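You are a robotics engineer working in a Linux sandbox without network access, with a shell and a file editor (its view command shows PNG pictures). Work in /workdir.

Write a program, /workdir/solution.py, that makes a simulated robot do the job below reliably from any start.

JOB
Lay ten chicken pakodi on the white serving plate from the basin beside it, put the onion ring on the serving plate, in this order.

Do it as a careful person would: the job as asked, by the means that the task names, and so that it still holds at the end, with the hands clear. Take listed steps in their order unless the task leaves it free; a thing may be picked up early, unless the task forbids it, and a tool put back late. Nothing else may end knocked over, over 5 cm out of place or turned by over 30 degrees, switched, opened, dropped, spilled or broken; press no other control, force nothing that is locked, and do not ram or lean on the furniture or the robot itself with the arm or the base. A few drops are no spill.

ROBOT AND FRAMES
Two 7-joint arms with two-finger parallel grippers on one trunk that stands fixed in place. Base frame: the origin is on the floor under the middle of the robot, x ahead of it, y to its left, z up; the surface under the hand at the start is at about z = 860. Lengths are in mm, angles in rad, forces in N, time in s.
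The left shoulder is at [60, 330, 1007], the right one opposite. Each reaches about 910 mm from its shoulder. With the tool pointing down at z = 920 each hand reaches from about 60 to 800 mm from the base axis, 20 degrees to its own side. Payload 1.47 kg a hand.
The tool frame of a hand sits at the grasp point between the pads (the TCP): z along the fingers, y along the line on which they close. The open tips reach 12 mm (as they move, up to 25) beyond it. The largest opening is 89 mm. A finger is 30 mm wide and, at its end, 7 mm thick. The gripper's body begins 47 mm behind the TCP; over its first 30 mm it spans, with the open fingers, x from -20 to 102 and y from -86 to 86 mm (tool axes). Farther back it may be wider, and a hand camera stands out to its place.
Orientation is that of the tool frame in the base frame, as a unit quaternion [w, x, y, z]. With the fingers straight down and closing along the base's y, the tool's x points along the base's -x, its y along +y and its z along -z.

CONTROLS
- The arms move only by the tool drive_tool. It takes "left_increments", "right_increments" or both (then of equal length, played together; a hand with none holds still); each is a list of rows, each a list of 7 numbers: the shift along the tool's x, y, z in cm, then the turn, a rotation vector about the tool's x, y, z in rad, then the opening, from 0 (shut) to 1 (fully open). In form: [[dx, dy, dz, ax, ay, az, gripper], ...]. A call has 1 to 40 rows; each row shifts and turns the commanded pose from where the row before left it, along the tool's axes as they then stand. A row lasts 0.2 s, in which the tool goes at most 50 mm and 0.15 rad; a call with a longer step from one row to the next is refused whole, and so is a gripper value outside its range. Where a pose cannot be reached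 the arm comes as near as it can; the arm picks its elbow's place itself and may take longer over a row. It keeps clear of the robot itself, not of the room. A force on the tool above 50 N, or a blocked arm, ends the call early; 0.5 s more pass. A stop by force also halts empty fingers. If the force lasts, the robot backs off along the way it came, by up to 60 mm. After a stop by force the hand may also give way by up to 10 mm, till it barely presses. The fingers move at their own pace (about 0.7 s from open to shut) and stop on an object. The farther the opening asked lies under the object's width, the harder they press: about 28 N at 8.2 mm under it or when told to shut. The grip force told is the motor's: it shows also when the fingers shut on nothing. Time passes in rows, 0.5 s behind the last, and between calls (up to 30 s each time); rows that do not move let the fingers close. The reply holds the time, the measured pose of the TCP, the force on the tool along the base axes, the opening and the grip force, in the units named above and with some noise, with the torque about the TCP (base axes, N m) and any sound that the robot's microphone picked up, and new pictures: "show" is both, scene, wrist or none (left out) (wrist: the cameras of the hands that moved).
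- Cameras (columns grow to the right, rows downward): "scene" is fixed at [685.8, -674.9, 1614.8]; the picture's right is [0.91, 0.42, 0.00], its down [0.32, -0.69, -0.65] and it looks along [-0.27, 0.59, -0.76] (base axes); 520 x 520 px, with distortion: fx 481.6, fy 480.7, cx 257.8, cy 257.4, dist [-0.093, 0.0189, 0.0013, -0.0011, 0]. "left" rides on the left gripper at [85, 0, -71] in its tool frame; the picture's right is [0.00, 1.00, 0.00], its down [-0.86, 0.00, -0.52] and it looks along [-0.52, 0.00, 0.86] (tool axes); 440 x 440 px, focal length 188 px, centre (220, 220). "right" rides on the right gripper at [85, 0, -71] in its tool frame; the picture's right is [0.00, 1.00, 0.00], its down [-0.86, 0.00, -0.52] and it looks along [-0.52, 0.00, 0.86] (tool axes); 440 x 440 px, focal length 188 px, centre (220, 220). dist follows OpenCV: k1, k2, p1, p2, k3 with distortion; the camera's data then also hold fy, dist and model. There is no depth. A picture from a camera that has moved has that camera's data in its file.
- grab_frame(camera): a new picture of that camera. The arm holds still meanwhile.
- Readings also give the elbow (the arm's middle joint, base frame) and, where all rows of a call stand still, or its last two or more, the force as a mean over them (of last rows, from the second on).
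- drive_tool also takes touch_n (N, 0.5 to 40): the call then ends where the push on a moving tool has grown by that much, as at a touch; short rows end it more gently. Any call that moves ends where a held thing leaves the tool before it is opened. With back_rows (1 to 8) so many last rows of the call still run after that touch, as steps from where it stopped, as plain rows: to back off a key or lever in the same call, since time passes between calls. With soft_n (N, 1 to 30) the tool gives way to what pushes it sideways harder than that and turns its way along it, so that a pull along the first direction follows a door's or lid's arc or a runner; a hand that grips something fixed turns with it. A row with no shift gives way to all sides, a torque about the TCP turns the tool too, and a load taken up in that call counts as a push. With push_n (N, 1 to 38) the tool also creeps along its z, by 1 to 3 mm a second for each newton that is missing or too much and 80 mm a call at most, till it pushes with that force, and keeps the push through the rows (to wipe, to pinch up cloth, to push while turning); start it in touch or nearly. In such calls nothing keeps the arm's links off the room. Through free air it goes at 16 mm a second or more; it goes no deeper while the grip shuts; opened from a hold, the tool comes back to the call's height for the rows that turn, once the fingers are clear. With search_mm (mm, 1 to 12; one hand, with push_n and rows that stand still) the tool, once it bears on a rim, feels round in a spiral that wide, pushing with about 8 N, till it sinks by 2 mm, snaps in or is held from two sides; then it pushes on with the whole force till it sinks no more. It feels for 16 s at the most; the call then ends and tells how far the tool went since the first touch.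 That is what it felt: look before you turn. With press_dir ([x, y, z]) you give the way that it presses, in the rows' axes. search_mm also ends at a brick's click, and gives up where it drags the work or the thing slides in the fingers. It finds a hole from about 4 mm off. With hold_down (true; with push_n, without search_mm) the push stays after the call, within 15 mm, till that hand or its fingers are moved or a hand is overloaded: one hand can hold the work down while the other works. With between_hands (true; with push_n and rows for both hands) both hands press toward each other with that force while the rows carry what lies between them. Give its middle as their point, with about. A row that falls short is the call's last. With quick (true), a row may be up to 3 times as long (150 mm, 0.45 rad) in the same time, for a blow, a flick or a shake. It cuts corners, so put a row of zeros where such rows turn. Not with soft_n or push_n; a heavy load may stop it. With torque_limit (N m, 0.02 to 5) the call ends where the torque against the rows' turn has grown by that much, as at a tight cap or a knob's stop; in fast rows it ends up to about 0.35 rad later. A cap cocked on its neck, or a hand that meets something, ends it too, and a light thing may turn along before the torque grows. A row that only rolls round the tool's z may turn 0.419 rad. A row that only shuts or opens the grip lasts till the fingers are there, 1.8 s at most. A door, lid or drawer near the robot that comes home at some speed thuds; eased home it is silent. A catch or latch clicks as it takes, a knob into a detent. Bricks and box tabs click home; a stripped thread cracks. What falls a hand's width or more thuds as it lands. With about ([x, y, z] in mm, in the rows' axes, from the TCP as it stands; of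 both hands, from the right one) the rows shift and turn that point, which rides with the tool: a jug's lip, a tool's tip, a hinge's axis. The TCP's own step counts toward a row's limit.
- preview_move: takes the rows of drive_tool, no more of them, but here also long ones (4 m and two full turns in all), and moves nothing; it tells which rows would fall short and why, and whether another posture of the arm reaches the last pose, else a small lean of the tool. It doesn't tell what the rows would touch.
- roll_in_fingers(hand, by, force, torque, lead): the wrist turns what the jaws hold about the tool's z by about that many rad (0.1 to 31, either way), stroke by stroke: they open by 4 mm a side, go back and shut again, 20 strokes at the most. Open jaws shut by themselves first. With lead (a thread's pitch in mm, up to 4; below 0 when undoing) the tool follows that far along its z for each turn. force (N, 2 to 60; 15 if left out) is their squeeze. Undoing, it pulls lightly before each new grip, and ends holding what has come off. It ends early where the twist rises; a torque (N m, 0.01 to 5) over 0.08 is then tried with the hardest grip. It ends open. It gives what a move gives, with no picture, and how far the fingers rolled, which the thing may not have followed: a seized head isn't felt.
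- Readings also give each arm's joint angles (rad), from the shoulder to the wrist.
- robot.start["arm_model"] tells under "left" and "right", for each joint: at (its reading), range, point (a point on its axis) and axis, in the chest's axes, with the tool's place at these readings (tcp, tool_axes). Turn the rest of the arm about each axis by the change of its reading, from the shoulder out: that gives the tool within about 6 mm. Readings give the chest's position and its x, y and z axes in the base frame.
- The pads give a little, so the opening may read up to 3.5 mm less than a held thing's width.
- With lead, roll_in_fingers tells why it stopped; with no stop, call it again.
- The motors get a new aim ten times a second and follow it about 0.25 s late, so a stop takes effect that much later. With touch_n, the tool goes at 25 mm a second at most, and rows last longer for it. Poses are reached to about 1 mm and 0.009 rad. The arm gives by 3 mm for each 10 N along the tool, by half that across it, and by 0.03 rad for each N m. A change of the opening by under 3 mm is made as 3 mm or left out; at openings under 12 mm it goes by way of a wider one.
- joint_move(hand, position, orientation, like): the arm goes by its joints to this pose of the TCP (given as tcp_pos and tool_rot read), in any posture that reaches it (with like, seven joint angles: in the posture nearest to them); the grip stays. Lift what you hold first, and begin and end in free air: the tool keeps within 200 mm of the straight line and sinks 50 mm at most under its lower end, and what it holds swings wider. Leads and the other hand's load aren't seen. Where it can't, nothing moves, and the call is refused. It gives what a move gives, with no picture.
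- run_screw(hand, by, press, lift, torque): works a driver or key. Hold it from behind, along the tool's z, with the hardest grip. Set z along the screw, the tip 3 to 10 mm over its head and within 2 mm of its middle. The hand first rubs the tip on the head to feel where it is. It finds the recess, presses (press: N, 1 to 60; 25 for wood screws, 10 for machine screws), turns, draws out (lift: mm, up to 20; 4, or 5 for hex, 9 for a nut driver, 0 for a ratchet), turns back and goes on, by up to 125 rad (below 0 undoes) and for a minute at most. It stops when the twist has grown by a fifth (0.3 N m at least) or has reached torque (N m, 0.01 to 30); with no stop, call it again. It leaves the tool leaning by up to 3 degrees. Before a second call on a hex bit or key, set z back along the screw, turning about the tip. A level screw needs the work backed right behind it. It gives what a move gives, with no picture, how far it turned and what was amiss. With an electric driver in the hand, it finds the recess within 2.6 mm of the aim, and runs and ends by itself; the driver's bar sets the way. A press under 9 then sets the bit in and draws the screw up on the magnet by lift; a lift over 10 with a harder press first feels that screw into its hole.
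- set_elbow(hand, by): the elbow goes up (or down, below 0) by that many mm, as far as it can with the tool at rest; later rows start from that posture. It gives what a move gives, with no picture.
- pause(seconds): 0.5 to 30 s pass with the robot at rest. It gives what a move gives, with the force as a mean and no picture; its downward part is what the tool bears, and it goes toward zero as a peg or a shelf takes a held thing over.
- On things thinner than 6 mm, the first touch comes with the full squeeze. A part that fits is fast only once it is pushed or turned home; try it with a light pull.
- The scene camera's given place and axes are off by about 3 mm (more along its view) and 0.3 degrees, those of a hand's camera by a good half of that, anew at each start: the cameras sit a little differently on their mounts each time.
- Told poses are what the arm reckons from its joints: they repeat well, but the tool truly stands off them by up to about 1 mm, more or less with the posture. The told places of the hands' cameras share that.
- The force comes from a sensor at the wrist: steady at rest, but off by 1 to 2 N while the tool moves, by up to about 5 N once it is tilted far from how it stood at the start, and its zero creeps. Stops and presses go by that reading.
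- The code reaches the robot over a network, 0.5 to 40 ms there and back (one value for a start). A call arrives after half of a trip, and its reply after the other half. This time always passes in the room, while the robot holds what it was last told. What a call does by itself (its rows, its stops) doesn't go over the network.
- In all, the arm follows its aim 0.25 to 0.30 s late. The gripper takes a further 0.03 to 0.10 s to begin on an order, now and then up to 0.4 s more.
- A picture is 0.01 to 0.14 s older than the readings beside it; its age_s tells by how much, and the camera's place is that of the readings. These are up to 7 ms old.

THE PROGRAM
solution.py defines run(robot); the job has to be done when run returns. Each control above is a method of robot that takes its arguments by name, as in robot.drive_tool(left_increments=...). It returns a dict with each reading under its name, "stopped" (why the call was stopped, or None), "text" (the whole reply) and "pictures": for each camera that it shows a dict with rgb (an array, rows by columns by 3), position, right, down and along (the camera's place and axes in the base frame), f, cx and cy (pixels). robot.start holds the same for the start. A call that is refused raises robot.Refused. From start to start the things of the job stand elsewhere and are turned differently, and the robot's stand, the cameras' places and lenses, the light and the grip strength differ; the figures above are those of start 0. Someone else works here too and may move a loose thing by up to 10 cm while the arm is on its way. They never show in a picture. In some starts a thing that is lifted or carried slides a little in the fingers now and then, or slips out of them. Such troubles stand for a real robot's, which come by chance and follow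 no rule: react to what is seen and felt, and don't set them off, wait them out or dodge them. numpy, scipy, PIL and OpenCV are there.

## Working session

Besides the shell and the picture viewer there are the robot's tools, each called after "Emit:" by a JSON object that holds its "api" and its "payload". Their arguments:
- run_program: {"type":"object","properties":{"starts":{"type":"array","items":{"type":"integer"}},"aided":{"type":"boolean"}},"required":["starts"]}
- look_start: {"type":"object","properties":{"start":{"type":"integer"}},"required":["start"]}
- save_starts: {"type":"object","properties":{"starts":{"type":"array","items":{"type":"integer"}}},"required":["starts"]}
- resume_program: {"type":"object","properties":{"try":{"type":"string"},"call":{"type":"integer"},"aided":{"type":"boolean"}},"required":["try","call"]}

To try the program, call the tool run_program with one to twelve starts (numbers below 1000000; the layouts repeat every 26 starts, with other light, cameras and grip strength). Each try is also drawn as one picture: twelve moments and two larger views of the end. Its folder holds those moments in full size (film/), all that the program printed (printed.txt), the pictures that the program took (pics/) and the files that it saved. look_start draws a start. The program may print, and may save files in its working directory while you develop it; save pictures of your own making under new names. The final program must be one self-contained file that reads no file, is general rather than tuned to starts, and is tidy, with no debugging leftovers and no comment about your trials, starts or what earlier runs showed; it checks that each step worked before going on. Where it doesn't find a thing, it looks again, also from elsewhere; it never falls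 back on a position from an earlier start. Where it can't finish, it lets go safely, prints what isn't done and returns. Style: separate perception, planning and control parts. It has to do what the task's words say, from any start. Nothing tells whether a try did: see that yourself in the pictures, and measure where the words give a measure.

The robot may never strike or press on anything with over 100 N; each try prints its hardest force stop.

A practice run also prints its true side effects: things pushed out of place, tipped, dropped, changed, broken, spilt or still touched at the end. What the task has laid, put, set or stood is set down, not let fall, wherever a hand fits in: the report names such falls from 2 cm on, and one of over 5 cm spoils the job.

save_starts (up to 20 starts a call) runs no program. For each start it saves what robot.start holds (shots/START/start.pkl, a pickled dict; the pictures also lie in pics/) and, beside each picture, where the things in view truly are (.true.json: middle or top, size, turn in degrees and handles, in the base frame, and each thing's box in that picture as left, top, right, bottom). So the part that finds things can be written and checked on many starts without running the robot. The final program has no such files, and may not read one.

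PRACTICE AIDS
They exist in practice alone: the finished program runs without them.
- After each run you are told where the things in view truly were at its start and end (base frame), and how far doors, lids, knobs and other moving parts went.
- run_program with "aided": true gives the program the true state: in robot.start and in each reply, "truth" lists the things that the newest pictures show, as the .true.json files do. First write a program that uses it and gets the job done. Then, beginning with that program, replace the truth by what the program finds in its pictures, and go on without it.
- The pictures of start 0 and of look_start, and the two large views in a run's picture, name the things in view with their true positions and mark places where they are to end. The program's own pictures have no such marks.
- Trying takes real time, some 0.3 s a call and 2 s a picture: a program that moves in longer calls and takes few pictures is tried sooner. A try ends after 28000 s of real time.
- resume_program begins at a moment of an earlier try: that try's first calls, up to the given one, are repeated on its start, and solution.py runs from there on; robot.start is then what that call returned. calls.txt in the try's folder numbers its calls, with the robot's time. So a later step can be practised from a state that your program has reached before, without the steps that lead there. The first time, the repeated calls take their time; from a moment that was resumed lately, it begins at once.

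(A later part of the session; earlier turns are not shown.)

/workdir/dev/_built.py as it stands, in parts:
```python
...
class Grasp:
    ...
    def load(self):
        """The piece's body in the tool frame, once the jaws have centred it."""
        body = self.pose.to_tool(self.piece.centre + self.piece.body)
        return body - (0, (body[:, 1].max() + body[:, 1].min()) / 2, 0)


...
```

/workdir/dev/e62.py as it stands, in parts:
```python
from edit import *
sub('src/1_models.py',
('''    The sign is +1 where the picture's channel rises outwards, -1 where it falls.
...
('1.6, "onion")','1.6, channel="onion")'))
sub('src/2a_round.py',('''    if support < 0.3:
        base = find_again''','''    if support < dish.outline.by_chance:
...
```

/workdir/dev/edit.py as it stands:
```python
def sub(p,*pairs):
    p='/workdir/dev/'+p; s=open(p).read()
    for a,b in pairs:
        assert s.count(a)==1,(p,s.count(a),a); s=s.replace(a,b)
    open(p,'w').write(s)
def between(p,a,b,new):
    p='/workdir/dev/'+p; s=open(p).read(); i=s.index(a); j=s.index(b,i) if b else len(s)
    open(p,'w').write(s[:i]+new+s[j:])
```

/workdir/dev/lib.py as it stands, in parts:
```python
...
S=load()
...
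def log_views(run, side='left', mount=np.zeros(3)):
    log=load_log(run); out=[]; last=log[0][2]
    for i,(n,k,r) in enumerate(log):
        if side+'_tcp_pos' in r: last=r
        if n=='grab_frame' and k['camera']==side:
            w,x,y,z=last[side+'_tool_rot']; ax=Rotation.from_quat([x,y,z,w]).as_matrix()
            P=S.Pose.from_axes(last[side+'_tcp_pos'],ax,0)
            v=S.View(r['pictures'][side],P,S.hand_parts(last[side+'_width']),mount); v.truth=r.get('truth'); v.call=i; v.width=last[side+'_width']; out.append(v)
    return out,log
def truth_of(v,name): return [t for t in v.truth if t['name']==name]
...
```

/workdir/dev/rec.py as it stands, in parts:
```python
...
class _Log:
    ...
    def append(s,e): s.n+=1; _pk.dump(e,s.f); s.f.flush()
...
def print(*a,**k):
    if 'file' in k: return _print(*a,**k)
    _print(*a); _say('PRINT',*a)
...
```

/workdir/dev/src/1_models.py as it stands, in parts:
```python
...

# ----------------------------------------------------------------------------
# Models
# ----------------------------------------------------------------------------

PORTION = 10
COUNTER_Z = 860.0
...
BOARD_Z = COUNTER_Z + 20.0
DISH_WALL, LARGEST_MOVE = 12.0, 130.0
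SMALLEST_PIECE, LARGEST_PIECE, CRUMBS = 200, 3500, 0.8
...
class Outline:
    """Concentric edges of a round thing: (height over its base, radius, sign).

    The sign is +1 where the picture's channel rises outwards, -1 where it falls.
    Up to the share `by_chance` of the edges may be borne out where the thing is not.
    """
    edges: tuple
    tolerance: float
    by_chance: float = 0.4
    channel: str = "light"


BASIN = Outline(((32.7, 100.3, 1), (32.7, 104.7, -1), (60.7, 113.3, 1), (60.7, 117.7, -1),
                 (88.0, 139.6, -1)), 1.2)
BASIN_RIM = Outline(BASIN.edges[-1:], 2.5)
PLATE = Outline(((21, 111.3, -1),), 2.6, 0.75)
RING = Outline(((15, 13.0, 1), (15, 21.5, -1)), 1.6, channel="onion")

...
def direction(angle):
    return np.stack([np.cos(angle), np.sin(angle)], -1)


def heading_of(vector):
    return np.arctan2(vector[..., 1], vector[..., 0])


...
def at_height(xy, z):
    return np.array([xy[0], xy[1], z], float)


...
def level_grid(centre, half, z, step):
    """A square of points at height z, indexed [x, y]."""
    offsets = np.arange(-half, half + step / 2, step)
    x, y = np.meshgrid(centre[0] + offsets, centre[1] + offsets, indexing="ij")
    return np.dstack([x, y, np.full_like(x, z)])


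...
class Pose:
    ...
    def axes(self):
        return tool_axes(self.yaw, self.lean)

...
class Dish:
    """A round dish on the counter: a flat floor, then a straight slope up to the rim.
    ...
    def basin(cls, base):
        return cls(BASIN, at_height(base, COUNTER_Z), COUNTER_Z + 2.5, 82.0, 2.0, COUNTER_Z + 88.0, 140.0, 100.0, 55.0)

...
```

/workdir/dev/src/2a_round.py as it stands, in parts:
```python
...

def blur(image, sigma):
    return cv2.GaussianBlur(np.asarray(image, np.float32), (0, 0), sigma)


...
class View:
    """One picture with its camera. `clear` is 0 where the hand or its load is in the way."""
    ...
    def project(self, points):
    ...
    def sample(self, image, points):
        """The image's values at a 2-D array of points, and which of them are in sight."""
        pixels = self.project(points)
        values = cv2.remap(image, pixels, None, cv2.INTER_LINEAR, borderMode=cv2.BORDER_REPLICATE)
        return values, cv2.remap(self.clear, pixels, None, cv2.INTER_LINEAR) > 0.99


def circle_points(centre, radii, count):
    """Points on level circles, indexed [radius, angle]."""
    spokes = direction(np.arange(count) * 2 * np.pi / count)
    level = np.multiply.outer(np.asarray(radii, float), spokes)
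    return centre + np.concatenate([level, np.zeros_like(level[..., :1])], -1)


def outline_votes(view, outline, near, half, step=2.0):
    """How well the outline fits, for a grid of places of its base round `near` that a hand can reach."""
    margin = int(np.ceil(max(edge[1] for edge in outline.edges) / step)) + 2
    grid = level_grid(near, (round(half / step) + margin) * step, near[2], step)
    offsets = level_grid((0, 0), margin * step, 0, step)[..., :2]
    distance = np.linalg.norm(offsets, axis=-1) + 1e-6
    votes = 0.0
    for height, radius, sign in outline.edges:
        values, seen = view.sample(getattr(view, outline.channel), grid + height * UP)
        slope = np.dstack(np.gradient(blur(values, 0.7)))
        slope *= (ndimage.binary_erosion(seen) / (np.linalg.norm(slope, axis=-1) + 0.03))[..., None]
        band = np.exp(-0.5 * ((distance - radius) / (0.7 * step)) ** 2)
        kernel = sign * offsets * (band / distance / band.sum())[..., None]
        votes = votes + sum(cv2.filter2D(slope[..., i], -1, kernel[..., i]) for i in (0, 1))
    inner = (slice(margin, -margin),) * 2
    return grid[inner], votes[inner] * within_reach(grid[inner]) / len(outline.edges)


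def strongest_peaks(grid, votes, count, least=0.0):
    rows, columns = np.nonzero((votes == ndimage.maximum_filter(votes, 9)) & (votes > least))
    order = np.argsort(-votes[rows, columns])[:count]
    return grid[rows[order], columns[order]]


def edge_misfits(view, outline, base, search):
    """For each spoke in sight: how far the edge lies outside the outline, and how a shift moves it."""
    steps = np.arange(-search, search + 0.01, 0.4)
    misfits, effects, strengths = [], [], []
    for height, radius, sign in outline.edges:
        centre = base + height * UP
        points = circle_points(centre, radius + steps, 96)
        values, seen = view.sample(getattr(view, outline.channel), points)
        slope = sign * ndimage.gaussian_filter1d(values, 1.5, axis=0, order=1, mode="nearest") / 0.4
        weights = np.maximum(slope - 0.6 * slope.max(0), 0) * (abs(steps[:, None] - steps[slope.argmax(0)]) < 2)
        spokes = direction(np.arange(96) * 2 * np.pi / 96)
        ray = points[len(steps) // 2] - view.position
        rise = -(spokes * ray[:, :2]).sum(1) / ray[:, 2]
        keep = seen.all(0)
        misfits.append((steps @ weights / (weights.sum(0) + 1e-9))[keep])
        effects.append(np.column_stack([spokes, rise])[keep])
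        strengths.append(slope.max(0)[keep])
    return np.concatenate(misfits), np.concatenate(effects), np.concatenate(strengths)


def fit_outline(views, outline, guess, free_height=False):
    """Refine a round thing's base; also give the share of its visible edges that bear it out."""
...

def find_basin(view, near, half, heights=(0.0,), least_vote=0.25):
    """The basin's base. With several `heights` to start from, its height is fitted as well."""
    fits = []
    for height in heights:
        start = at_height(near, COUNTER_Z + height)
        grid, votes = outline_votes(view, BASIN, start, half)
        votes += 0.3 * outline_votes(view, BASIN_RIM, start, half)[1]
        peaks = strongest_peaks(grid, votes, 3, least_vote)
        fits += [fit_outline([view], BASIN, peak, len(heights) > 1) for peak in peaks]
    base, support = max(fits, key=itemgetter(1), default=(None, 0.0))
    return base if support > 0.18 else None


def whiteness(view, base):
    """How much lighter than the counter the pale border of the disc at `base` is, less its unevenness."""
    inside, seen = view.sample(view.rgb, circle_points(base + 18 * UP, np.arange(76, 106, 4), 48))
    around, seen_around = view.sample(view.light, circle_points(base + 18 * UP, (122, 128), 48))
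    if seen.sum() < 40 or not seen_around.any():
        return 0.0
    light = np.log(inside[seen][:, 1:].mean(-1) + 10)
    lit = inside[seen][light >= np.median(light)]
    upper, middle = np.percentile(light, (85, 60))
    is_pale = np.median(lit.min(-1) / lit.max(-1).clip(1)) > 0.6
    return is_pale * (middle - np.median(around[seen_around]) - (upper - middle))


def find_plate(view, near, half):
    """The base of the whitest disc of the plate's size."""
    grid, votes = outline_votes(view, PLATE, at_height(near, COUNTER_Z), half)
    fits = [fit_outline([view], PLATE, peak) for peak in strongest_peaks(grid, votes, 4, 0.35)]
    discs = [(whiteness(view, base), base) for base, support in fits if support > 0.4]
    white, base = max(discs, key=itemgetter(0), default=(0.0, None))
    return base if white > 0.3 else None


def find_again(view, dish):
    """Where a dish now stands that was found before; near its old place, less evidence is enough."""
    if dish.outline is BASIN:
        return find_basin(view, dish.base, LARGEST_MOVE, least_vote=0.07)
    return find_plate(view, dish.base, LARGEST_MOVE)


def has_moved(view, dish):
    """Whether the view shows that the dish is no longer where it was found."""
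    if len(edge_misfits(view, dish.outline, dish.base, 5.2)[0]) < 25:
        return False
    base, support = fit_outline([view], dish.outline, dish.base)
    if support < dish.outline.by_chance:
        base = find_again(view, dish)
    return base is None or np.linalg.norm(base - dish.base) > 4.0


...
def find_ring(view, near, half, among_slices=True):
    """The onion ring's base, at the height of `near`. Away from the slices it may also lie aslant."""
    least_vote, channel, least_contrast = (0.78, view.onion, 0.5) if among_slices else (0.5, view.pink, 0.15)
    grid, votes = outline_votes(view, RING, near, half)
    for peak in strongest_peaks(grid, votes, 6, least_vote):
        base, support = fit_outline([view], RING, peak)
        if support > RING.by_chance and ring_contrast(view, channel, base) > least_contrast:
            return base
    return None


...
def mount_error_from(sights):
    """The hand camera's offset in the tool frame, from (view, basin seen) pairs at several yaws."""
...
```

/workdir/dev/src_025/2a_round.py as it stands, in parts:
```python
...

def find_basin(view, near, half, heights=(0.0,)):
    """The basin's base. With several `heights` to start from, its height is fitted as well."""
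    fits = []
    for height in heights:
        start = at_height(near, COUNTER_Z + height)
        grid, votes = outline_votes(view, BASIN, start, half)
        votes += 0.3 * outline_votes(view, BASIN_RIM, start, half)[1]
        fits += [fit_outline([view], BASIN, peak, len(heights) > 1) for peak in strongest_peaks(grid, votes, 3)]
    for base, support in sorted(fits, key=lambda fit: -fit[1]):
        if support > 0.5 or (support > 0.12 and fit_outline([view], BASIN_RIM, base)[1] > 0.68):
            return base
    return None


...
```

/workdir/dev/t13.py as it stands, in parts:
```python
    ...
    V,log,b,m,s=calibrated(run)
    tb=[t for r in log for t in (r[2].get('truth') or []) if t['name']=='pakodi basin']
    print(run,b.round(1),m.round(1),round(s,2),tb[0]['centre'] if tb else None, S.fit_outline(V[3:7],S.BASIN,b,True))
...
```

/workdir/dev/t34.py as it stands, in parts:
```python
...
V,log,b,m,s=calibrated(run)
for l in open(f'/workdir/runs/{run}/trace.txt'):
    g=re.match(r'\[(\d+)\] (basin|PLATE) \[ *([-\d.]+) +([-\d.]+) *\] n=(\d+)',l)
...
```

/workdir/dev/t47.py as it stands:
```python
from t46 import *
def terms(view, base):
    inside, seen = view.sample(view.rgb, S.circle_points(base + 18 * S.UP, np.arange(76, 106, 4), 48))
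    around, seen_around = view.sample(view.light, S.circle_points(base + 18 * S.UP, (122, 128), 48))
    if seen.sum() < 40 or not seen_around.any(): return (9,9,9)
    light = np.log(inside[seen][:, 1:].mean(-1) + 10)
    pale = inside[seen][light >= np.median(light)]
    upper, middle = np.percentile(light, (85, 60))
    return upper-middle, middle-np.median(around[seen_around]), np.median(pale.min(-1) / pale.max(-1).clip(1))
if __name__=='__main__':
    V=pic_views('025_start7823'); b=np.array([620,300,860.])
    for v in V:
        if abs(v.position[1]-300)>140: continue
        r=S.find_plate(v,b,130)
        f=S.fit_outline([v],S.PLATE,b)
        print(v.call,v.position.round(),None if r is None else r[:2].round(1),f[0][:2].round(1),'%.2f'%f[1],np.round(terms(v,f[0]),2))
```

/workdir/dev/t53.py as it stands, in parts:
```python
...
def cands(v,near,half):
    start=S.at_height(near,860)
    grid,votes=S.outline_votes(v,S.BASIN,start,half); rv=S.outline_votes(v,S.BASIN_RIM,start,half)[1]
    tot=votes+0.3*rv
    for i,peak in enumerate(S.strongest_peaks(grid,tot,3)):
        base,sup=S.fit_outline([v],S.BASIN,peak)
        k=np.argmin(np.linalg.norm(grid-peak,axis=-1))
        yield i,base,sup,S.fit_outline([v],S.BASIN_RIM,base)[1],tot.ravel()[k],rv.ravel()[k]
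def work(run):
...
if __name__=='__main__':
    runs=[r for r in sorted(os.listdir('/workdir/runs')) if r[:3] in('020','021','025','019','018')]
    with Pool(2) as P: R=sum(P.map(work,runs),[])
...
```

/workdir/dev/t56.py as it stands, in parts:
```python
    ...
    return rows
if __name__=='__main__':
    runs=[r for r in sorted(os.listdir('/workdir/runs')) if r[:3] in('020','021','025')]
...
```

```bash
cd /workdir && for r in 026_start7823 026_start7809; do echo $r; grep -n "INJECT\|MOVED\|DISH AT\|!!\|served\|recount\|set_down False\|NOT STILL\|NO RING" runs/$r/trace.txt | cut -c1-130 | sed 's/array//' | head -60; done; cat dev/ends.py; python dev/ends.py 026
```

```text
026_start7823
3:[17] == served 0 (+0) t=23
15:[58] == served 1 (+1) t=84
16:[58] PRINT INJECT basin belief [ 31. -81.   0.]
17:[60]   DISH AT [609.75397361  16.65233279 860.        ]
22:[74] PRINT INJECT plate belief [-15.  64.   0.]
24:[76]   DISH AT None
25:[76]   HAS MOVED (([609.59403253, 363.44203402, 860.        ]), np.float64(0.575))
26:[78]   DISH AT [620.86672625 299.15236981 860.        ]
29:[88]     set_down False dz 37.6
34:[106] == served 2 (+1) t=149
49:[153] == served 3 (+1) t=230
58:[183] PRINT INJECT basin belief [-25.  23.   0.]
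59:[185]   DISH AT [613.91244541  17.21090103 860.        ]
69:[215] == served 4 (+1) t=332
78:[244] PRINT INJECT plate belief [56. 16.  0.]
80:[246]   DISH AT [621.55889902 299.56292676 860.        ]
81:[246]   HAS MOVED (([675.23696144, 313.45873614, 860.        ]), np.float64(0.47368421052631576))
82:[248]   DISH AT [621.13328958 299.42105673 860.        ]
87:[266] == served 5 (+1) t=401
92:[289]   HAS MOVED (([611.85027556,  17.12694763, 860.        ]), np.float64(0.24929971988795518))
100:[315] == served 6 (+1) t=466
101:[315] PRINT INJECT basin belief [33. -0.  0.]
102:[317]   DISH AT [618.51415027 -17.43991044 860.        ]
103:[319]   DISH AT [610.17258097  17.7512205  860.        ]
108:[338]   HAS MOVED (([614.16386424,  18.10372874, 860.        ]), np.float64(0.479020979020979))
120:[379] == served 7 (+1) t=559
125:[393] PRINT INJECT plate belief [ 7. 75.  0.]
127:[395]   DISH AT None
128:[395]   HAS MOVED (([630.30730285, 373.53668445, 860.        ]), np.float64(0.42105263157894735))
129:[397]   DISH AT [621.41506226 299.94675416 860.        ]
134:[415] == served 8 (+1) t=605
142:[441] == served 9 (+1) t=638
143:[441] PRINT INJECT basin belief [ 60. -10.   0.]
144:[443]   DISH AT [608.35870495  16.53384482 860.        ]
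145:[449]   DISH AT [624.19616782  13.80624975 860.        ]
146:[449]   HAS MOVED (([610.37183115,  18.56752723, 860.        ]), np.float64(0.36619718309859156))
147:[457]   DISH AT [617.20484769 -15.36598583 860.        ]
148:[457]   HAS MOVED (([611.2671799,  17.3556367, 860.       ]), np.float64(0.2430939226519337))
153:[476]   DISH AT [624.98548278  12.6960956  860.        ]
154:[476]   HAS MOVED (([612.51922235,  18.20236324, 860.        ]), np.float64(0.3720136518771331))
159:[495]   DISH AT [624.68024314  12.27268972 860.        ]
160:[495]   HAS MOVED (([611.71510555,  18.07036194, 860.        ]), np.float64(0.3333333333333333))
168:[521] == served 10 (+1) t=740
169:[525]   DISH AT [624.06312261  12.93812112 860.        ]
170:[525]   HAS MOVED (([610.36861719,  19.74331912, 860.        ]), np.float64(0.2876712328767123))
171:[529]   DISH AT [624.53759567  13.05079827 860.        ]
172:[529]   HAS MOVED (([610.48436231,  19.78583467, 860.        ]), np.float64(0.289198606271777))
173:[533]   DISH AT [624.45882027  13.38554011 860.        ]
174:[533]   HAS MOVED (([610.3283941 ,  19.82401538, 860.        ]), np.float64(0.30103806228373703))
176:[541] == recount 10 totals [12, 12, 12, 12, 12, 12, 12, 12, 12, 12, 13, 13, 12, 13, 13, 13, 13, 13, 13, 13]
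181:[557] PRINT INJECT plate belief [ 52. -77.   0.]
183:[559]   DISH AT None
184:[559]   HAS MOVED (([672.10594612, 223.96150725, 860.        ]), np.float64(0.6417910447761194))
185:[561]   DISH AT [621.4043495  300.33656527 860.        ]
026_start7809
2:[13]   DISH AT [620.80948297 349.15148809 860.        ]
4:[17] == served 0 (+0) t=22
14:[49] PRINT INJECT basin belief [ 31. -81.   0.]
15:[51]   DISH AT [550.27642618  80.32181292 860.        ]
23:[77] == served 1 (+1) t=113
28:[91] PRINT INJECT plate belief [-15.  64.   0.]
30:[93]   DISH AT None
31:[93]   HAS MOVED (([608.82366647, 410.99891884, 860.        ]), np.float64(0.6078431372549019))
32:[95]   DISH AT [620.1457277  349.28419942 860.        ]
37:[113] == served 2 (+1) t=163
47:[143] == served 3 (+1) t=208
55:[169] == served 4 (+1) t=244
60:[184] PRINT INJECT basin belief [-25.  23.   0.]
61:[186]   DISH AT [551.75176183  79.66204246 860.        ]
66:[200] PRINT INJECT plate belief [56. 16.  0.]
68:[202]   DISH AT None
69:[202]   HAS MOVED (([686.02851111, 371.36280883, 860.        ]), np.float64(0.2553191489361702))
70:[204]   DISH AT [621.28517    348.76301916 860.        ]
75:[222] == served 5 (+1) t=323
83:[248] == served 6 (+1) t=359
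99:[304] == served 7 (+1) t=451
100:[304] PRINT INJECT basin belief [33. -0.  0.]
101:[306]   DISH AT [551.23896613  79.05032865 860.        ]
106:[320] PRINT INJECT plate belief [ 7. 75.  0.]
108:[322]   DISH AT None
109:[322]   HAS MOVED (([627.75906636, 421.47976862, 860.        ]), np.float64(0.4594594594594595))
110:[324]   DISH AT [621.20103177 348.13784575 860.        ]
113:[334]     set_down False dz 30.7
120:[356] == served 8 (+1) t=515
132:[397] == served 9 (+1) t=572
144:[435]     set_down False dz 14.3
147:[446]     set_down False dz 27.0
154:[468] == served 10 (+1) t=668
155:[468] PRINT INJECT basin belief [ 60. -10.   0.]
156:[470]   DISH AT [550.99529785  79.51766646 860.        ]
158:[478] == recount 10 totals [12, 12, 12, 12, 12, 12, 13, 12, 12, 12, 12, 13, 12, 12, 12, 12, 12]
163:[494] PRINT INJECT plate belief [ 52. -77.   0.]
165:[496]   DISH AT [622.16718319 347.17858019 860.        ]
166:[496]   HAS MOVED (([669.22236612, 272.09140484, 860.        ]), np.float64(0.4605263157894737))
167:[498]   DISH AT [622.94801582 349.59609989 860.        ]
import sys,glob,cv2,json,numpy as np
ims=[]
for d in sorted(glob.glob('/workdir/runs/%s_start*'%sys.argv[1])):
    fs=sorted(glob.glob(d+'/pics/*.png'),key=lambda f:int(f.split('/')[-1].split('_')[0]))
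    im=cv2.imread(fs[-1])[10:330,60:380].copy()
    cv2.putText(im,d.split('start')[-1],(5,20),0,0.6,(0,255,255),2); ims.append(im)
while len(ims)%5: ims.append(ims[0]*0)
cv2.imwrite('/workdir/dev/o.png',np.vstack([np.hstack(ims[i:i+5]) for i in range(0,len(ims),5)]))
```

View /workdir/dev/o.png

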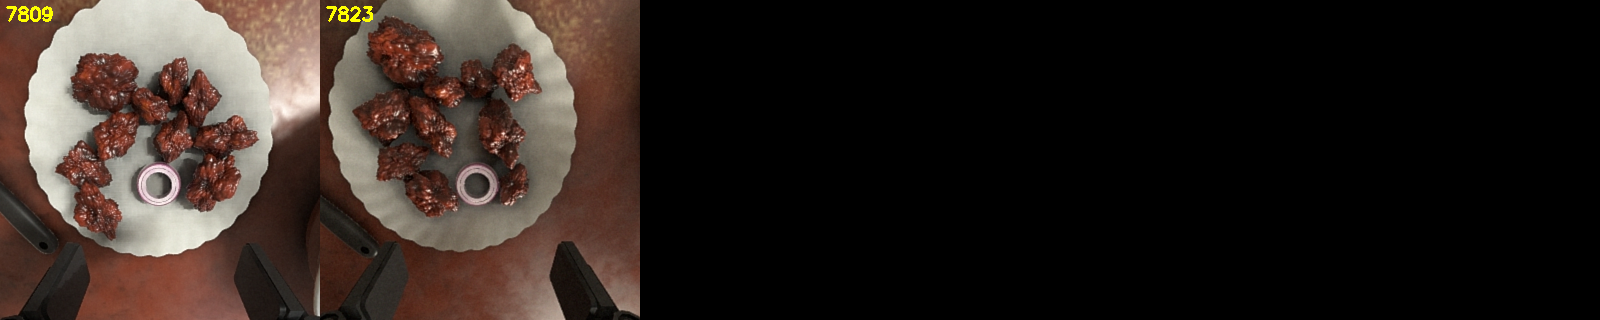

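```bash
cd /workdir/dev && grep mount ../runs/026_start7823/trace.txt && cat > t57.py <<'EOF'
from lib import *
import re
run='026_start7823'
m=np.array([float(x) for x in re.findall(r'mount \[(.*?)\]',open(f'/workdir/runs/{run}/trace.txt').read())[0].split()])
V,log=log_views(run,mount=m)
ims=[]
for v in V:
    if v.call+1 in (21,23,317,523,525,539):
        b=np.array([*truth_of(v,'pakodi basin')[0]['centre'][:2],860.]) if truth_of(v,'pakodi basin') else np.array([610.5,18,860])
        im=cv2.resize(v.rgb.astype(np.uint8)[...,::-1],None,fx=1.2,fy=1.2)
        per=[]
        for e in S.BASIN.edges:
            px=v.project(S.circle_points(b+e[0]*S.UP,[e[1]],48))[0]
            for p in px: cv2.circle(im,tuple(((p+.5)*1.2).astype(int)),0,(0,255,0) if e[2]>0 else (0,0,255))
            mf,_,st=S.edge_misfits(v,S.Outline((e,),1.2),b,3.2)
            per.append('%d:%.2f/%.1f'%(len(mf),np.mean((abs(mf)<1.2)&(st>0.03)) if len(mf) else 0,np.median(mf) if len(mf) else 0))
        print(v.call,v.position.round(),b,S.fit_outline([v],S.BASIN,b),S.fit_outline([v],S.BASIN,b,True),per)
        ims.append(im)
cv2.imwrite('o.png',np.vstack([np.hstack(ims[:3]),np.hstack(ims[3:6])]))
EOF
python t57.py
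```

```text
[11] mount [-0.9  0.5  1.3]
20 [ 613.   54. 1064.] [612.  13. 860.] (array([611.85964366,  12.40454901, 860.        ]), np.float64(0.6267605633802817)) (array([611.81052397,  12.4068594 , 859.89497768]), np.float64(0.6280701754385964)) ['75:0.77/-0.1', '74:0.80/0.0', '52:0.56/-0.5', '50:0.08/-2.1', '34:0.79/-0.2']
22 [ 578.   -6. 1065.] [612.  13. 860.] (array([611.70471428,  12.70524109, 860.        ]), np.float64(0.6145833333333334)) (array([611.62250099,  12.73770974, 859.94136729]), np.float64(0.6124567474048442)) ['75:0.71/-0.1', '74:0.65/0.2', '53:0.60/-0.0', '51:0.27/-2.3', '35:0.83/0.4']
316 [ 646.   15. 1064.] [614.  18. 860.] (array([614.17933886,  16.7999842 , 860.        ]), np.float64(0.44972067039106145)) (array([614.14906345,  15.52462276, 858.37397499]), np.float64(0.46944444444444444)) ['91:0.45/0.6', '90:0.41/0.4', '73:0.34/0.8', '71:0.07/-1.9', '32:0.81/-0.3']
522 [ 611.   16. 1065.] [614.  18. 860.] (array([612.87645242,  16.66607094, 860.        ]), np.float64(0.4228395061728395)) (array([612.6980409 ,  16.53437292, 859.70321248]), np.float64(0.4153846153846154)) ['85:0.13/1.2', '81:0.07/0.0', '63:0.08/1.4', '62:0.03/-1.8', '32:0.78/0.2']
524 [ 609.   57. 1065.] [614.  18. 860.] (array([613.78771264,  17.68382147, 860.        ]), np.float64(0.4245614035087719)) (array([613.71019361,  17.56987546, 859.7316902 ]), np.float64(0.43356643356643354)) ['73:0.41/0.1', '73:0.63/0.2', '53:0.28/-0.0', '52:0.04/-2.1', '36:0.81/0.1']
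538 [ 574.   -4. 1065.] [614.  18. 860.] (array([614.15342016,  17.35894861, 860.        ]), np.float64(0.5592592592592592)) (array([614.12442744,  17.33630565, 859.90861055]), np.float64(0.5592592592592592)) ['67:0.51/0.2', '67:0.66/0.4', '55:0.44/0.2', '52:0.35/-1.9', '29:1.00/0.2']
```

View /workdir/dev/o.png

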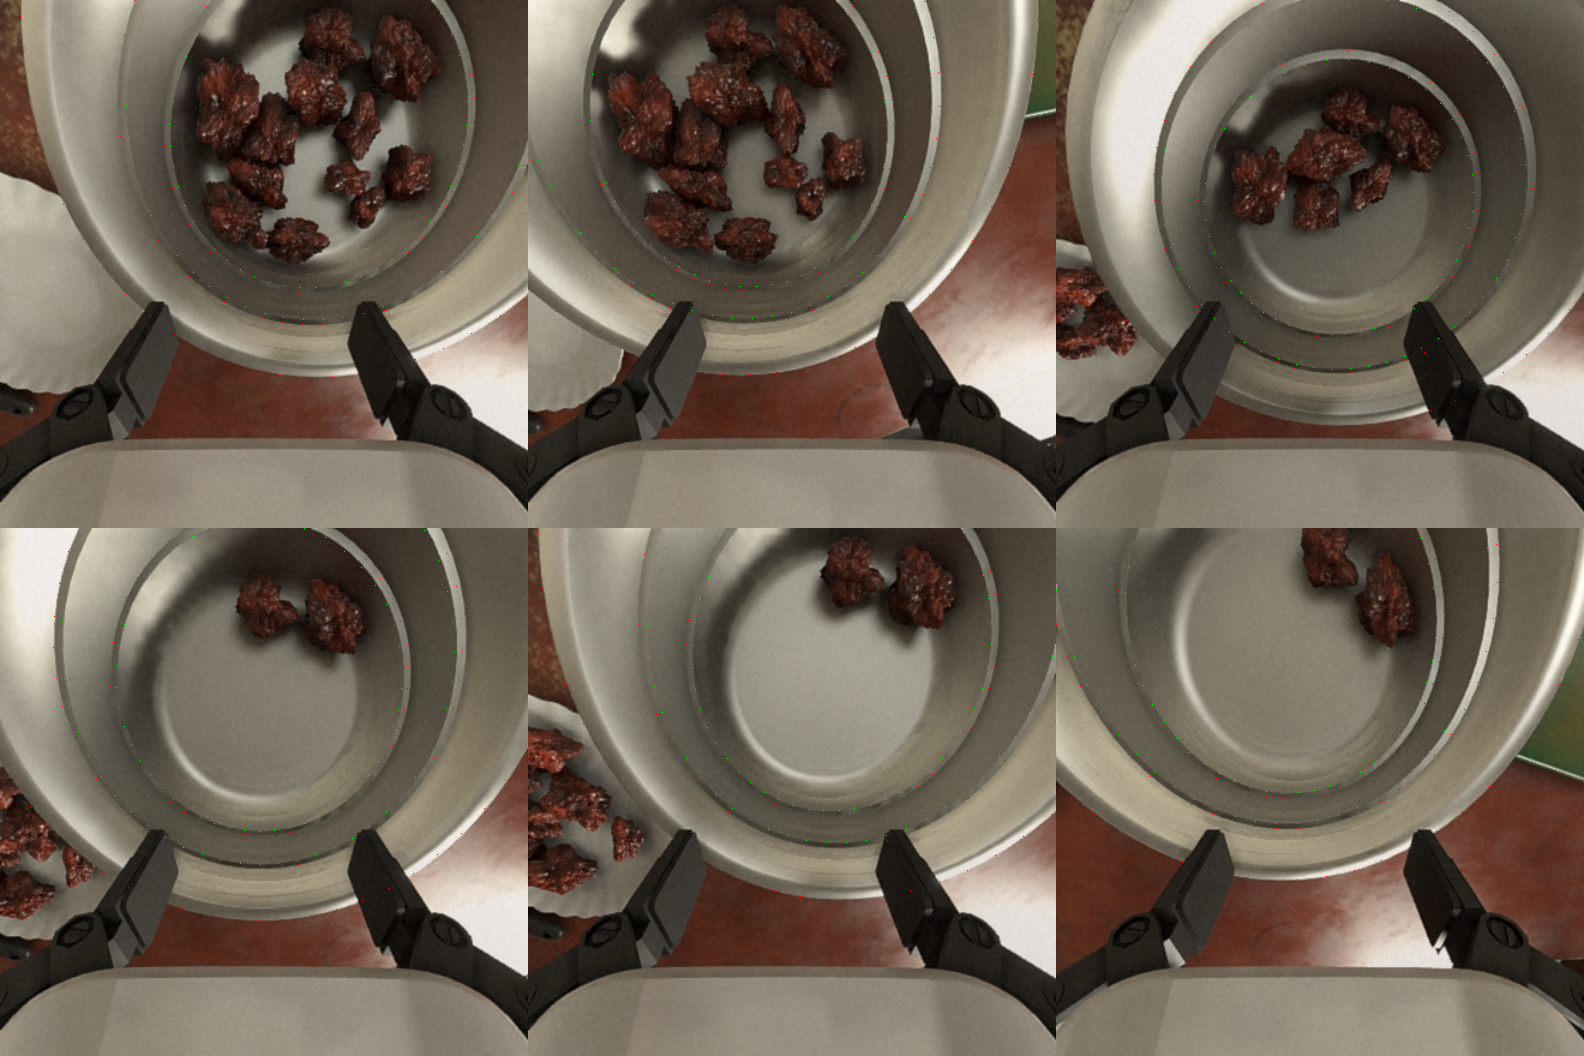

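```bash
cd /workdir/dev && cp -r src src_026 && ls ../runs/*/log.pkl | cut -d/ -f3 | tr '\n' ' ' && cat > e63.py <<'EOF'
from edit import *
sub('src/1_models.py',
('''    The sign is +1 where the picture's channel rises outwards, -1 where it falls.
''','''    The sign is +1 where the picture's channel rises outwards, -1 where it falls, and 0 for the middle of a
    ledge, which may look lighter or darker than the wall.
'''),
('''BASIN = Outline(((32.7, 100.3, 1), (32.7, 104.7, -1), (60.7, 113.3, 1), (60.7, 117.7, -1),
                 (88.0, 139.6, -1)), 1.2)''','''BASIN = Outline(((32.7, 102.5, 0), (60.7, 115.5, 0), (88.0, 139.6, -1)), 1.2)'''),
('DISH_WALL, LARGEST_MOVE = 12.0, 130.0','DISH_WALL, LEDGE_WIDTH, LARGEST_MOVE = 12.0, 4.4, 130.0'))
sub('src/2a_round.py',
('''    offsets = level_grid((0, 0), margin * step, 0, step)[..., :2]
    distance = np.linalg.norm(offsets, axis=-1) + 1e-6
''','''    offsets = level_grid((0, 0), margin * step, 0, step)[..., :2]
'''),
('''        slope *= (ndimage.binary_erosion(seen) / (np.linalg.norm(slope, axis=-1) + 0.03))[..., None]
        band = np.exp(-0.5 * ((distance - radius) / (0.7 * step)) ** 2)
        kernel = sign * offsets * (band / distance / band.sum())[..., None]
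        votes = votes + sum(cv2.filter2D(slope[..., i], -1, kernel[..., i]) for i in (0, 1))
''','''        size = np.linalg.norm(slope, axis=-1)
        order = 1 if sign else 2
        field = direction(order * heading_of(slope)) * (ndimage.binary_erosion(seen) * size / (size + 0.03))[..., None]
        band = np.exp(-0.5 * ((np.linalg.norm(offsets, axis=-1) - radius) / (0.7 * step * order)) ** 2)
        kernel = (sign or 1) * direction(order * heading_of(offsets)) * (band / band.sum())[..., None]
        votes = votes + sum(cv2.filter2D(field[..., i], -1, kernel[..., i]) for i in (0, 1))
'''),
('''def edge_misfits(''','''def edge_slopes(view, channel, centre, radii, sign):
    """How steeply the channel changes across circles of evenly spaced radii, and which spokes are in sight."""
    if not sign:
        (inner, seen), (outer, seen_too) = (edge_slopes(view, channel, centre, radii + side * LEDGE_WIDTH / 2, 1)
                                            for side in (-1, 1))
        return np.sqrt(abs(inner * outer)), seen & seen_too
    values, seen = view.sample(channel, circle_points(centre, radii, SPOKES))
    slopes = ndimage.gaussian_filter1d(values, 1.5, axis=0, order=1, mode="nearest") / (radii[1] - radii[0])
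    return sign * slopes, seen.all(0)


def edge_misfits('''),
('''        points = circle_points(centre, radius + steps, 96)
        values, seen = view.sample(getattr(view, outline.channel), points)
        slope = sign * ndimage.gaussian_filter1d(values, 1.5, axis=0, order=1, mode="nearest") / 0.4
''','''        slope, keep = edge_slopes(view, getattr(view, outline.channel), centre, radius + steps, sign)
'''),
('''        spokes = direction(np.arange(96) * 2 * np.pi / 96)
        ray = points[len(steps) // 2] - view.position
''','''        spokes = direction(np.arange(SPOKES) * 2 * np.pi / SPOKES)
        ray = circle_points(centre, (radius,), SPOKES)[0] - view.position
'''),
('''        keep = seen.all(0)
''',''),
('''def blur(image, sigma):''','''SPOKES = 96


def blur(image, sigma):'''),
('''# ----------------------------------------------------------------------------


SPOKES''','''# ----------------------------------------------------------------------------

SPOKES'''))
EOF
python e63.py && cat > t58.py <<'EOF'
import sys,glob,types,os
from lib import *
from multiprocessing import Pool
cv2.setNumThreads(1)
def load_dir(d,name):
    m=types.ModuleType(name); sys.modules[name]=m
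    exec(''.join(open(f).read() for f in sorted(glob.glob(d+'/*.py'))),m.__dict__); return m
OLD=load_dir('/workdir/dev/src_026','old')
def work(run):
    V,log=log_views(run); rows=[]; ms=[]
    tb=None
    for v in V:
        t=truth_of(v,'pakodi basin') if v.truth else []
        v.tb=np.array([*t[0]['centre'][:2],860.]) if t else None; v.p0=v.position.copy()
    sv=S.View([r for n,k,r in log if n=='grab_frame' and k['camera']=='scene'][0]['pictures']['scene'])
    cal=[v for v in V if 1100<v.position[2]<1112][:3]
    t0=[t for t in log[0][2]['truth'] if t['name']=='pakodi basin'][0]['centre']; t0=np.array([*t0[:2],860.])
    for k,M in enumerate((OLD,S)):
        for v in V: v.position=v.p0
        b=M.find_basin(sv,S.WORK_MIDDLE,S.WORK_HALF)
        if b is None: print('scene none',run,k); b=t0
        sights=[(v,M.find_basin(v,b,130,(-4,0,4))) for v in cal]
        if any(s is None for _,s in sights): print('nocal',run,k); continue
        m=M.mount_error_from(sights); ms.append(m.round(1))
        rows.append((k,2,np.linalg.norm(b-t0),M.fit_outline([sv],M.BASIN,b)[1],0,0,0))
        last=t0
        for v in V: v.position=v.p0+v.pose.axes@m
        for i,v in enumerate(V[3:]):
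            if v.tb is not None: last=v.tb
            d=np.linalg.norm((v.position-last)[:2])
            if d>110 or v.tb is None or i%3: continue
            close=v.position[2]<1060
            base,sup=M.fit_outline([v],M.BASIN,v.tb+(1,1,0))
            f=M.find_again(v,M.Dish.basin(v.tb+(40,-30,0)))
            off=v.tb+S.at_height((15,30,60)[i//3%3]*S.direction(i),0)
            rows.append((k,close,np.linalg.norm(base-v.tb),sup,99 if f is None else np.linalg.norm(f-v.tb),M.fit_outline([v],M.BASIN,off)[1],len(M.edge_misfits(v,M.BASIN,v.tb,5.2)[0])))
    return run,ms,rows
if __name__=='__main__':
    runs=[r for r in sorted(os.listdir('/workdir/runs')) if r[:3] in('016','018','019','024','026') and os.path.exists(f'/workdir/runs/{r}/log.pkl')]
    R=[]
    with Pool(2) as P:
        for run,ms,rows in P.imap(work,runs):
            R+=rows
            if len(ms)==2 and abs(ms[0]-ms[1]).max()>0.8: print(run,*ms)
    A=np.array(R,float); np.set_printoptions(precision=2,suppress=True,linewidth=150)
    for cl,name in ((2,'scene'),(0,'survey'),(1,'close')):
        for k in (0,1):
            m=(A[:,0]==k)&(A[:,1]==cl); q=lambda c,p:np.percentile(A[m,c],p)
            print(name,'old new'.split()[k],m.sum(),'err',q(2,(50,90,99,100)),'sup',q(3,(0,1,10,50)),'search>4: %.3f'%(A[m,4]>4).mean(),'chance',q(5,(50,99,100)),'n',q(6,(0,5)))
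EOF
time python t58.py
```

```text
003_start0 004_start0 005_start5 006_start1 006_start10 006_start12 006_start19 006_start2 006_start21 006_start22 006_start24 007_start1 008_start1 009_start12 009_start19 009_start2 009_start22 009_start24 010_start19 011_start0 011_start1 011_start19 012_start19 013_start0 014_start19 015_start10 015_start16 015_start22 015_start3 015_start5 016_start26 016_start28 016_start30 016_start32 016_start33 016_start34 016_start35 016_start37 016_start38 016_start39 018_start40 018_start41 018_start43 018_start44 018_start45 018_start46 018_start47 018_start49 019_start46 019_start48 019_start50 019_start51 019_start52 019_start53 024_start114 024_start32 024_start5202 024_start5207 026_start7809 026_start7823 multiprocessing.pool.RemoteTraceback: 
"""
Traceback (most recent call last):
  File "/workdir/dev/t58.py", line 17, in work
    t0=[t for t in log[0][2]['truth'] if t['name']=='pakodi basin'][0]['centre']; t0=np.array([*t0[:2],860.])
       ~~~~~~~~~~~~~~~~~~~~~~~~~~~~~~~~~~~~~~~~~~~~~~~~~~~~~~~~~~~~^^^
IndexError: list index out of range
"""

The above exception was the direct cause of the following exception:

Traceback (most recent call last):
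  File "/workdir/dev/t58.py", line 42, in <module>
    for run,ms,rows in P.imap(work,runs):
                       ~~~~~~^^^^^^^^^^^
IndexError: list index out of range

real	0m11.282s
user	0m20.035s
sys	0m2.051s
```

```bash
cd /workdir/dev && python - <<'EOF'
from edit import *
sub('t58.py',("""    t0=[t for t in log[0][2]['truth'] if t['name']=='pakodi basin'][0]['centre']; t0=np.array([*t0[:2],860.])
""","""    ts=[v.tb for v in V if v.tb is not None]
    if not ts: return run,[],[]
    t0=ts[0]
"""))
EOF
time python t58.py
```

```text
scene old 30 err [ 6.61 12.15 13.38 13.72] sup [0.28 0.28 0.29 0.52] search>4: 0.000 chance [0. 0. 0.] n [0. 0.]
scene new 30 err [ 6.68 12.3  13.56 13.81] sup [0.41 0.43 0.49 0.67] search>4: 0.000 chance [0. 0. 0.] n [0. 0.]
survey old 883 err [0.98 1.7  2.81 3.25] sup [0.42 0.45 0.63 0.78] search>4: 0.011 chance [0.16 0.29 0.64] n [201.  279.1]
survey new 883 err [0.97 1.71 2.79 3.27] sup [0.54 0.77 0.86 0.91] search>4: 0.000 chance [0.24 0.61 0.91] n [110. 155.]
close old 195 err [0.97 1.74 2.48 4.28] sup [0.36 0.46 0.6  0.79] search>4: 0.026 chance [0.17 0.34 0.68] n [161. 188.]
close new 195 err [0.98 1.85 2.71 4.84] sup [0.46 0.55 0.83 0.93] search>4: 0.005 chance [0.25 0.64 0.99] n [ 87. 100.]
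real	2m22.223s
user	4m24.380s
sys	0m9.845s
```

```bash
cd /workdir/dev && sed -i "s/in('020','021','025','019','018')/in('020','025','026','018')/" t53.py && python t53.py && cat > t54.py <<'EOF'
import pickle,numpy as np
R=pickle.load(open('bcands.pkl','rb'))
A=np.array([r[3:] for r in R]) # i,x,y,dcam,dbasin,sup,rim,vote,rimvote
sc=np.array([r[2]=='scene' for r in R])
np.set_printoptions(precision=2,suppress=True,linewidth=160)
def show(n,m):
    print(n,m.sum())
    if m.sum():
        for c,k in (('sup',5),('vote',7)): print('   ',c,np.percentile(A[m,k],(0,1,5,50,95,99,100)))
show('scene true',sc&(A[:,4]<5)&(A[:,0]==0)); show('scene false',sc&(A[:,4]>25))
show('hand first, near',~sc&(A[:,0]==0)&(A[:,4]<40)&(A[:,3]<70))
show('hand first, 70-170',~sc&(A[:,0]==0)&(A[:,4]<20)&(A[:,3]>=70))
show('hand false',~sc&(A[:,4]>140))
show('hand others near',~sc&(A[:,0]>0)&(A[:,4]<140)&(A[:,4]>40))
EOF
python t54.py
```

```text
4152
scene true 29
    sup [0.31 0.32 0.34 0.6  0.83 0.84 0.84]
    vote [0.7  0.7  0.71 0.82 1.05 1.06 1.06]
scene false 57
    sup [0.05 0.05 0.08 0.22 0.29 0.31 0.34]
    vote [0.22 0.22 0.23 0.26 0.33 0.35 0.37]
hand first, near 835
    sup [0.29 0.38 0.45 0.64 0.92 0.95 0.99]
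    vote [0.26 0.33 0.36 0.43 0.5  0.68 0.73]
hand first, 70-170 5
    sup [0.69 0.7  0.72 0.91 0.99 1.   1.  ]
    vote [0.24 0.24 0.24 0.33 0.34 0.34 0.34]
hand false 1520
    sup [0.06 0.1  0.14 0.23 0.38 0.45 0.52]
    vote [0.07 0.08 0.09 0.11 0.19 0.21 0.22]
hand others near 799
    sup [0.14 0.17 0.19 0.26 0.34 0.37 0.42]
    vote [0.1  0.12 0.17 0.21 0.26 0.29 0.32]
```

```bash
cd /workdir/dev && cat >> t54.py <<'EOF'
C=A[:,5]+A[:,7]
for n,m in (('scene true',sc&(A[:,4]<5)&(A[:,0]==0)),('scene false',sc&(A[:,4]>25)),('hand true uncal',~sc&(A[:,0]==0)&(A[:,4]<40)&(A[:,3]<170)),('hand false',~sc&(A[:,4]>40))): print(n,np.percentile(C[m],(0,1,5,50,95,99,100)))
EOF
python t54.py | tail -4; cat > e64.py <<'EOF'
from edit import *
between('src/2a_round.py','def find_basin(','def whiteness(','''def find_basin(view, near, half, heights=(0.0,)):
    """The basin's base. With several `heights` to start from, its height is fitted as well."""
    best, most = None, 0.7
    for height in heights:
        for peak, vote in strongest_peaks(*outline_votes(view, BASIN, at_height(near, COUNTER_Z + height), half), 3):
            base, support = fit_outline([view], BASIN, peak, len(heights) > 1)
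            if vote + support > most:
                best, most = base, vote + support
    return best


''')
between('src/2a_round.py','def find_again(','def has_moved(','''def find_again(view, dish):
    """Where a dish now stands that was found before."""
    return (find_basin if dish.outline is BASIN else find_plate)(view, dish.base, LARGEST_MOVE)


''')
sub('src/2a_round.py',
('''    return grid[rows[order], columns[order]]''','''    return [(grid[row, column], votes[row, column]) for row, column in zip(rows[order], columns[order])]'''),
('for peak in strongest_peaks(grid, votes, 4, 0.35)','for peak, _ in strongest_peaks(grid, votes, 4, 0.35)'),
('for peak in strongest_peaks(grid, votes, 6, least_vote)','for peak, _ in strongest_peaks(grid, votes, 6, least_vote)'))
sub('src/1_models.py',('''BASIN_RIM = Outline(BASIN.edges[-1:], 2.5)
''',''),('(88.0, 139.6, -1)), 1.2)','(88.0, 139.6, -1)), 1.2, 0.5)'),('by_chance: float = 0.4','by_chance: float'),('1.6, channel="onion")','1.6, 0.4, "onion")'))
sub('t53.py',("rv=S.outline_votes(v,S.BASIN_RIM,start,half)[1]","rv=votes*0"),("for i,peak in enumerate","for i,(peak,_) in enumerate"),("S.fit_outline([v],S.BASIN_RIM,base)[1]","0"))
EOF
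python e64.py && python t53.py && python t54.py
```

```text
scene true [1.09 1.11 1.15 1.37 1.88 1.89 1.89]
scene false [0.29 0.31 0.35 0.49 0.61 0.63 0.63]
hand true uncal [0.63 0.74 0.87 1.07 1.38 1.52 1.7 ]
hand false [0.14 0.21 0.25 0.4  0.56 0.61 0.67]
4152
scene true 29
    sup [0.31 0.32 0.33 0.6  0.83 0.84 0.84]
    vote [0.52 0.52 0.53 0.6  0.78 0.79 0.79]
scene false 58
    sup [0.12 0.13 0.17 0.24 0.3  0.3  0.3 ]
    vote [0.19 0.19 0.2  0.24 0.3  0.31 0.31]
hand first, near 835
    sup [0.29 0.4  0.45 0.64 0.92 0.95 0.99]
    vote [0.23 0.27 0.3  0.36 0.43 0.54 0.57]
hand first, 70-170 5
    sup [0.69 0.7  0.72 0.91 0.99 1.   1.  ]
    vote [0.19 0.19 0.19 0.27 0.27 0.27 0.27]
hand false 1512
    sup [0.06 0.11 0.14 0.24 0.39 0.45 0.52]
    vote [0.05 0.06 0.07 0.1  0.19 0.21 0.22]
hand others near 729
    sup [0.15 0.17 0.19 0.27 0.34 0.37 0.41]
    vote [0.08 0.09 0.16 0.2  0.24 0.26 0.28]
scene true [0.87 0.88 0.92 1.16 1.61 1.62 1.62]
scene false [0.35 0.35 0.38 0.47 0.57 0.59 0.6 ]
hand true uncal [0.6  0.73 0.81 1.   1.32 1.39 1.54]
hand false [0.11 0.19 0.23 0.4  0.55 0.61 0.65]
```

```bash
cd /workdir/dev && python t58.py; python t56.py | grep basin
```

```text
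scene old 30 err [ 6.61 12.15 13.38 13.72] sup [0.28 0.28 0.29 0.52] search>4: 0.000 chance [0. 0. 0.] n [0. 0.]
scene new 30 err [ 6.68 12.3  13.56 13.81] sup [0.41 0.43 0.49 0.67] search>4: 0.000 chance [0. 0. 0.] n [0. 0.]
survey old 883 err [0.98 1.7  2.81 3.25] sup [0.42 0.45 0.63 0.78] search>4: 0.011 chance [0.16 0.29 0.64] n [201.  279.1]
survey new 883 err [0.97 1.71 2.79 3.27] sup [0.54 0.77 0.86 0.91] search>4: 0.000 chance [0.25 0.61 0.91] n [110. 155.]
close old 195 err [0.97 1.74 2.48 4.28] sup [0.36 0.46 0.6  0.79] search>4: 0.026 chance [0.17 0.34 0.68] n [161. 188.]
close new 195 err [0.98 1.85 2.71 4.83] sup [0.46 0.55 0.83 0.93] search>4: 0.010 chance [0.24 0.65 0.99] n [ 87. 100.]
basin survey 0 471 unseen 0.00 moved 0.00 sup [0.77 0.86 0.9  0.94 0.97]
basin survey 8 471 unseen 0.00 moved 1.00 sup [0.56 0.85 0.9  0.94 0.97]
basin survey 15 471 unseen 0.00 moved 1.00 sup [0.14 0.22 0.37 0.53 0.75]
basin survey 30 471 unseen 0.00 moved 1.00 sup [0.14 0.19 0.24 0.31 0.38]
basin survey 60 471 unseen 0.00 moved 1.00 sup [0.13 0.17 0.22 0.28 0.33]
basin survey 100 471 unseen 0.00 moved 1.00 sup [0.1  0.14 0.2  0.27 0.32]
basin close 0 41 unseen 0.00 moved 0.00 sup [0.58 0.8  0.88 0.95 0.98]
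basin close 8 41 unseen 0.00 moved 1.00 sup [0.6  0.74 0.88 0.95 0.98]
basin close 15 41 unseen 0.00 moved 1.00 sup [0.2  0.25 0.35 0.56 0.64]
basin close 30 41 unseen 0.00 moved 1.00 sup [0.13 0.18 0.26 0.32 0.35]
basin close 60 41 unseen 0.00 moved 1.00 sup [0.14 0.17 0.26 0.32 0.35]
basin close 100 41 unseen 0.00 moved 1.00 sup [0.14 0.17 0.24 0.29 0.35]
```

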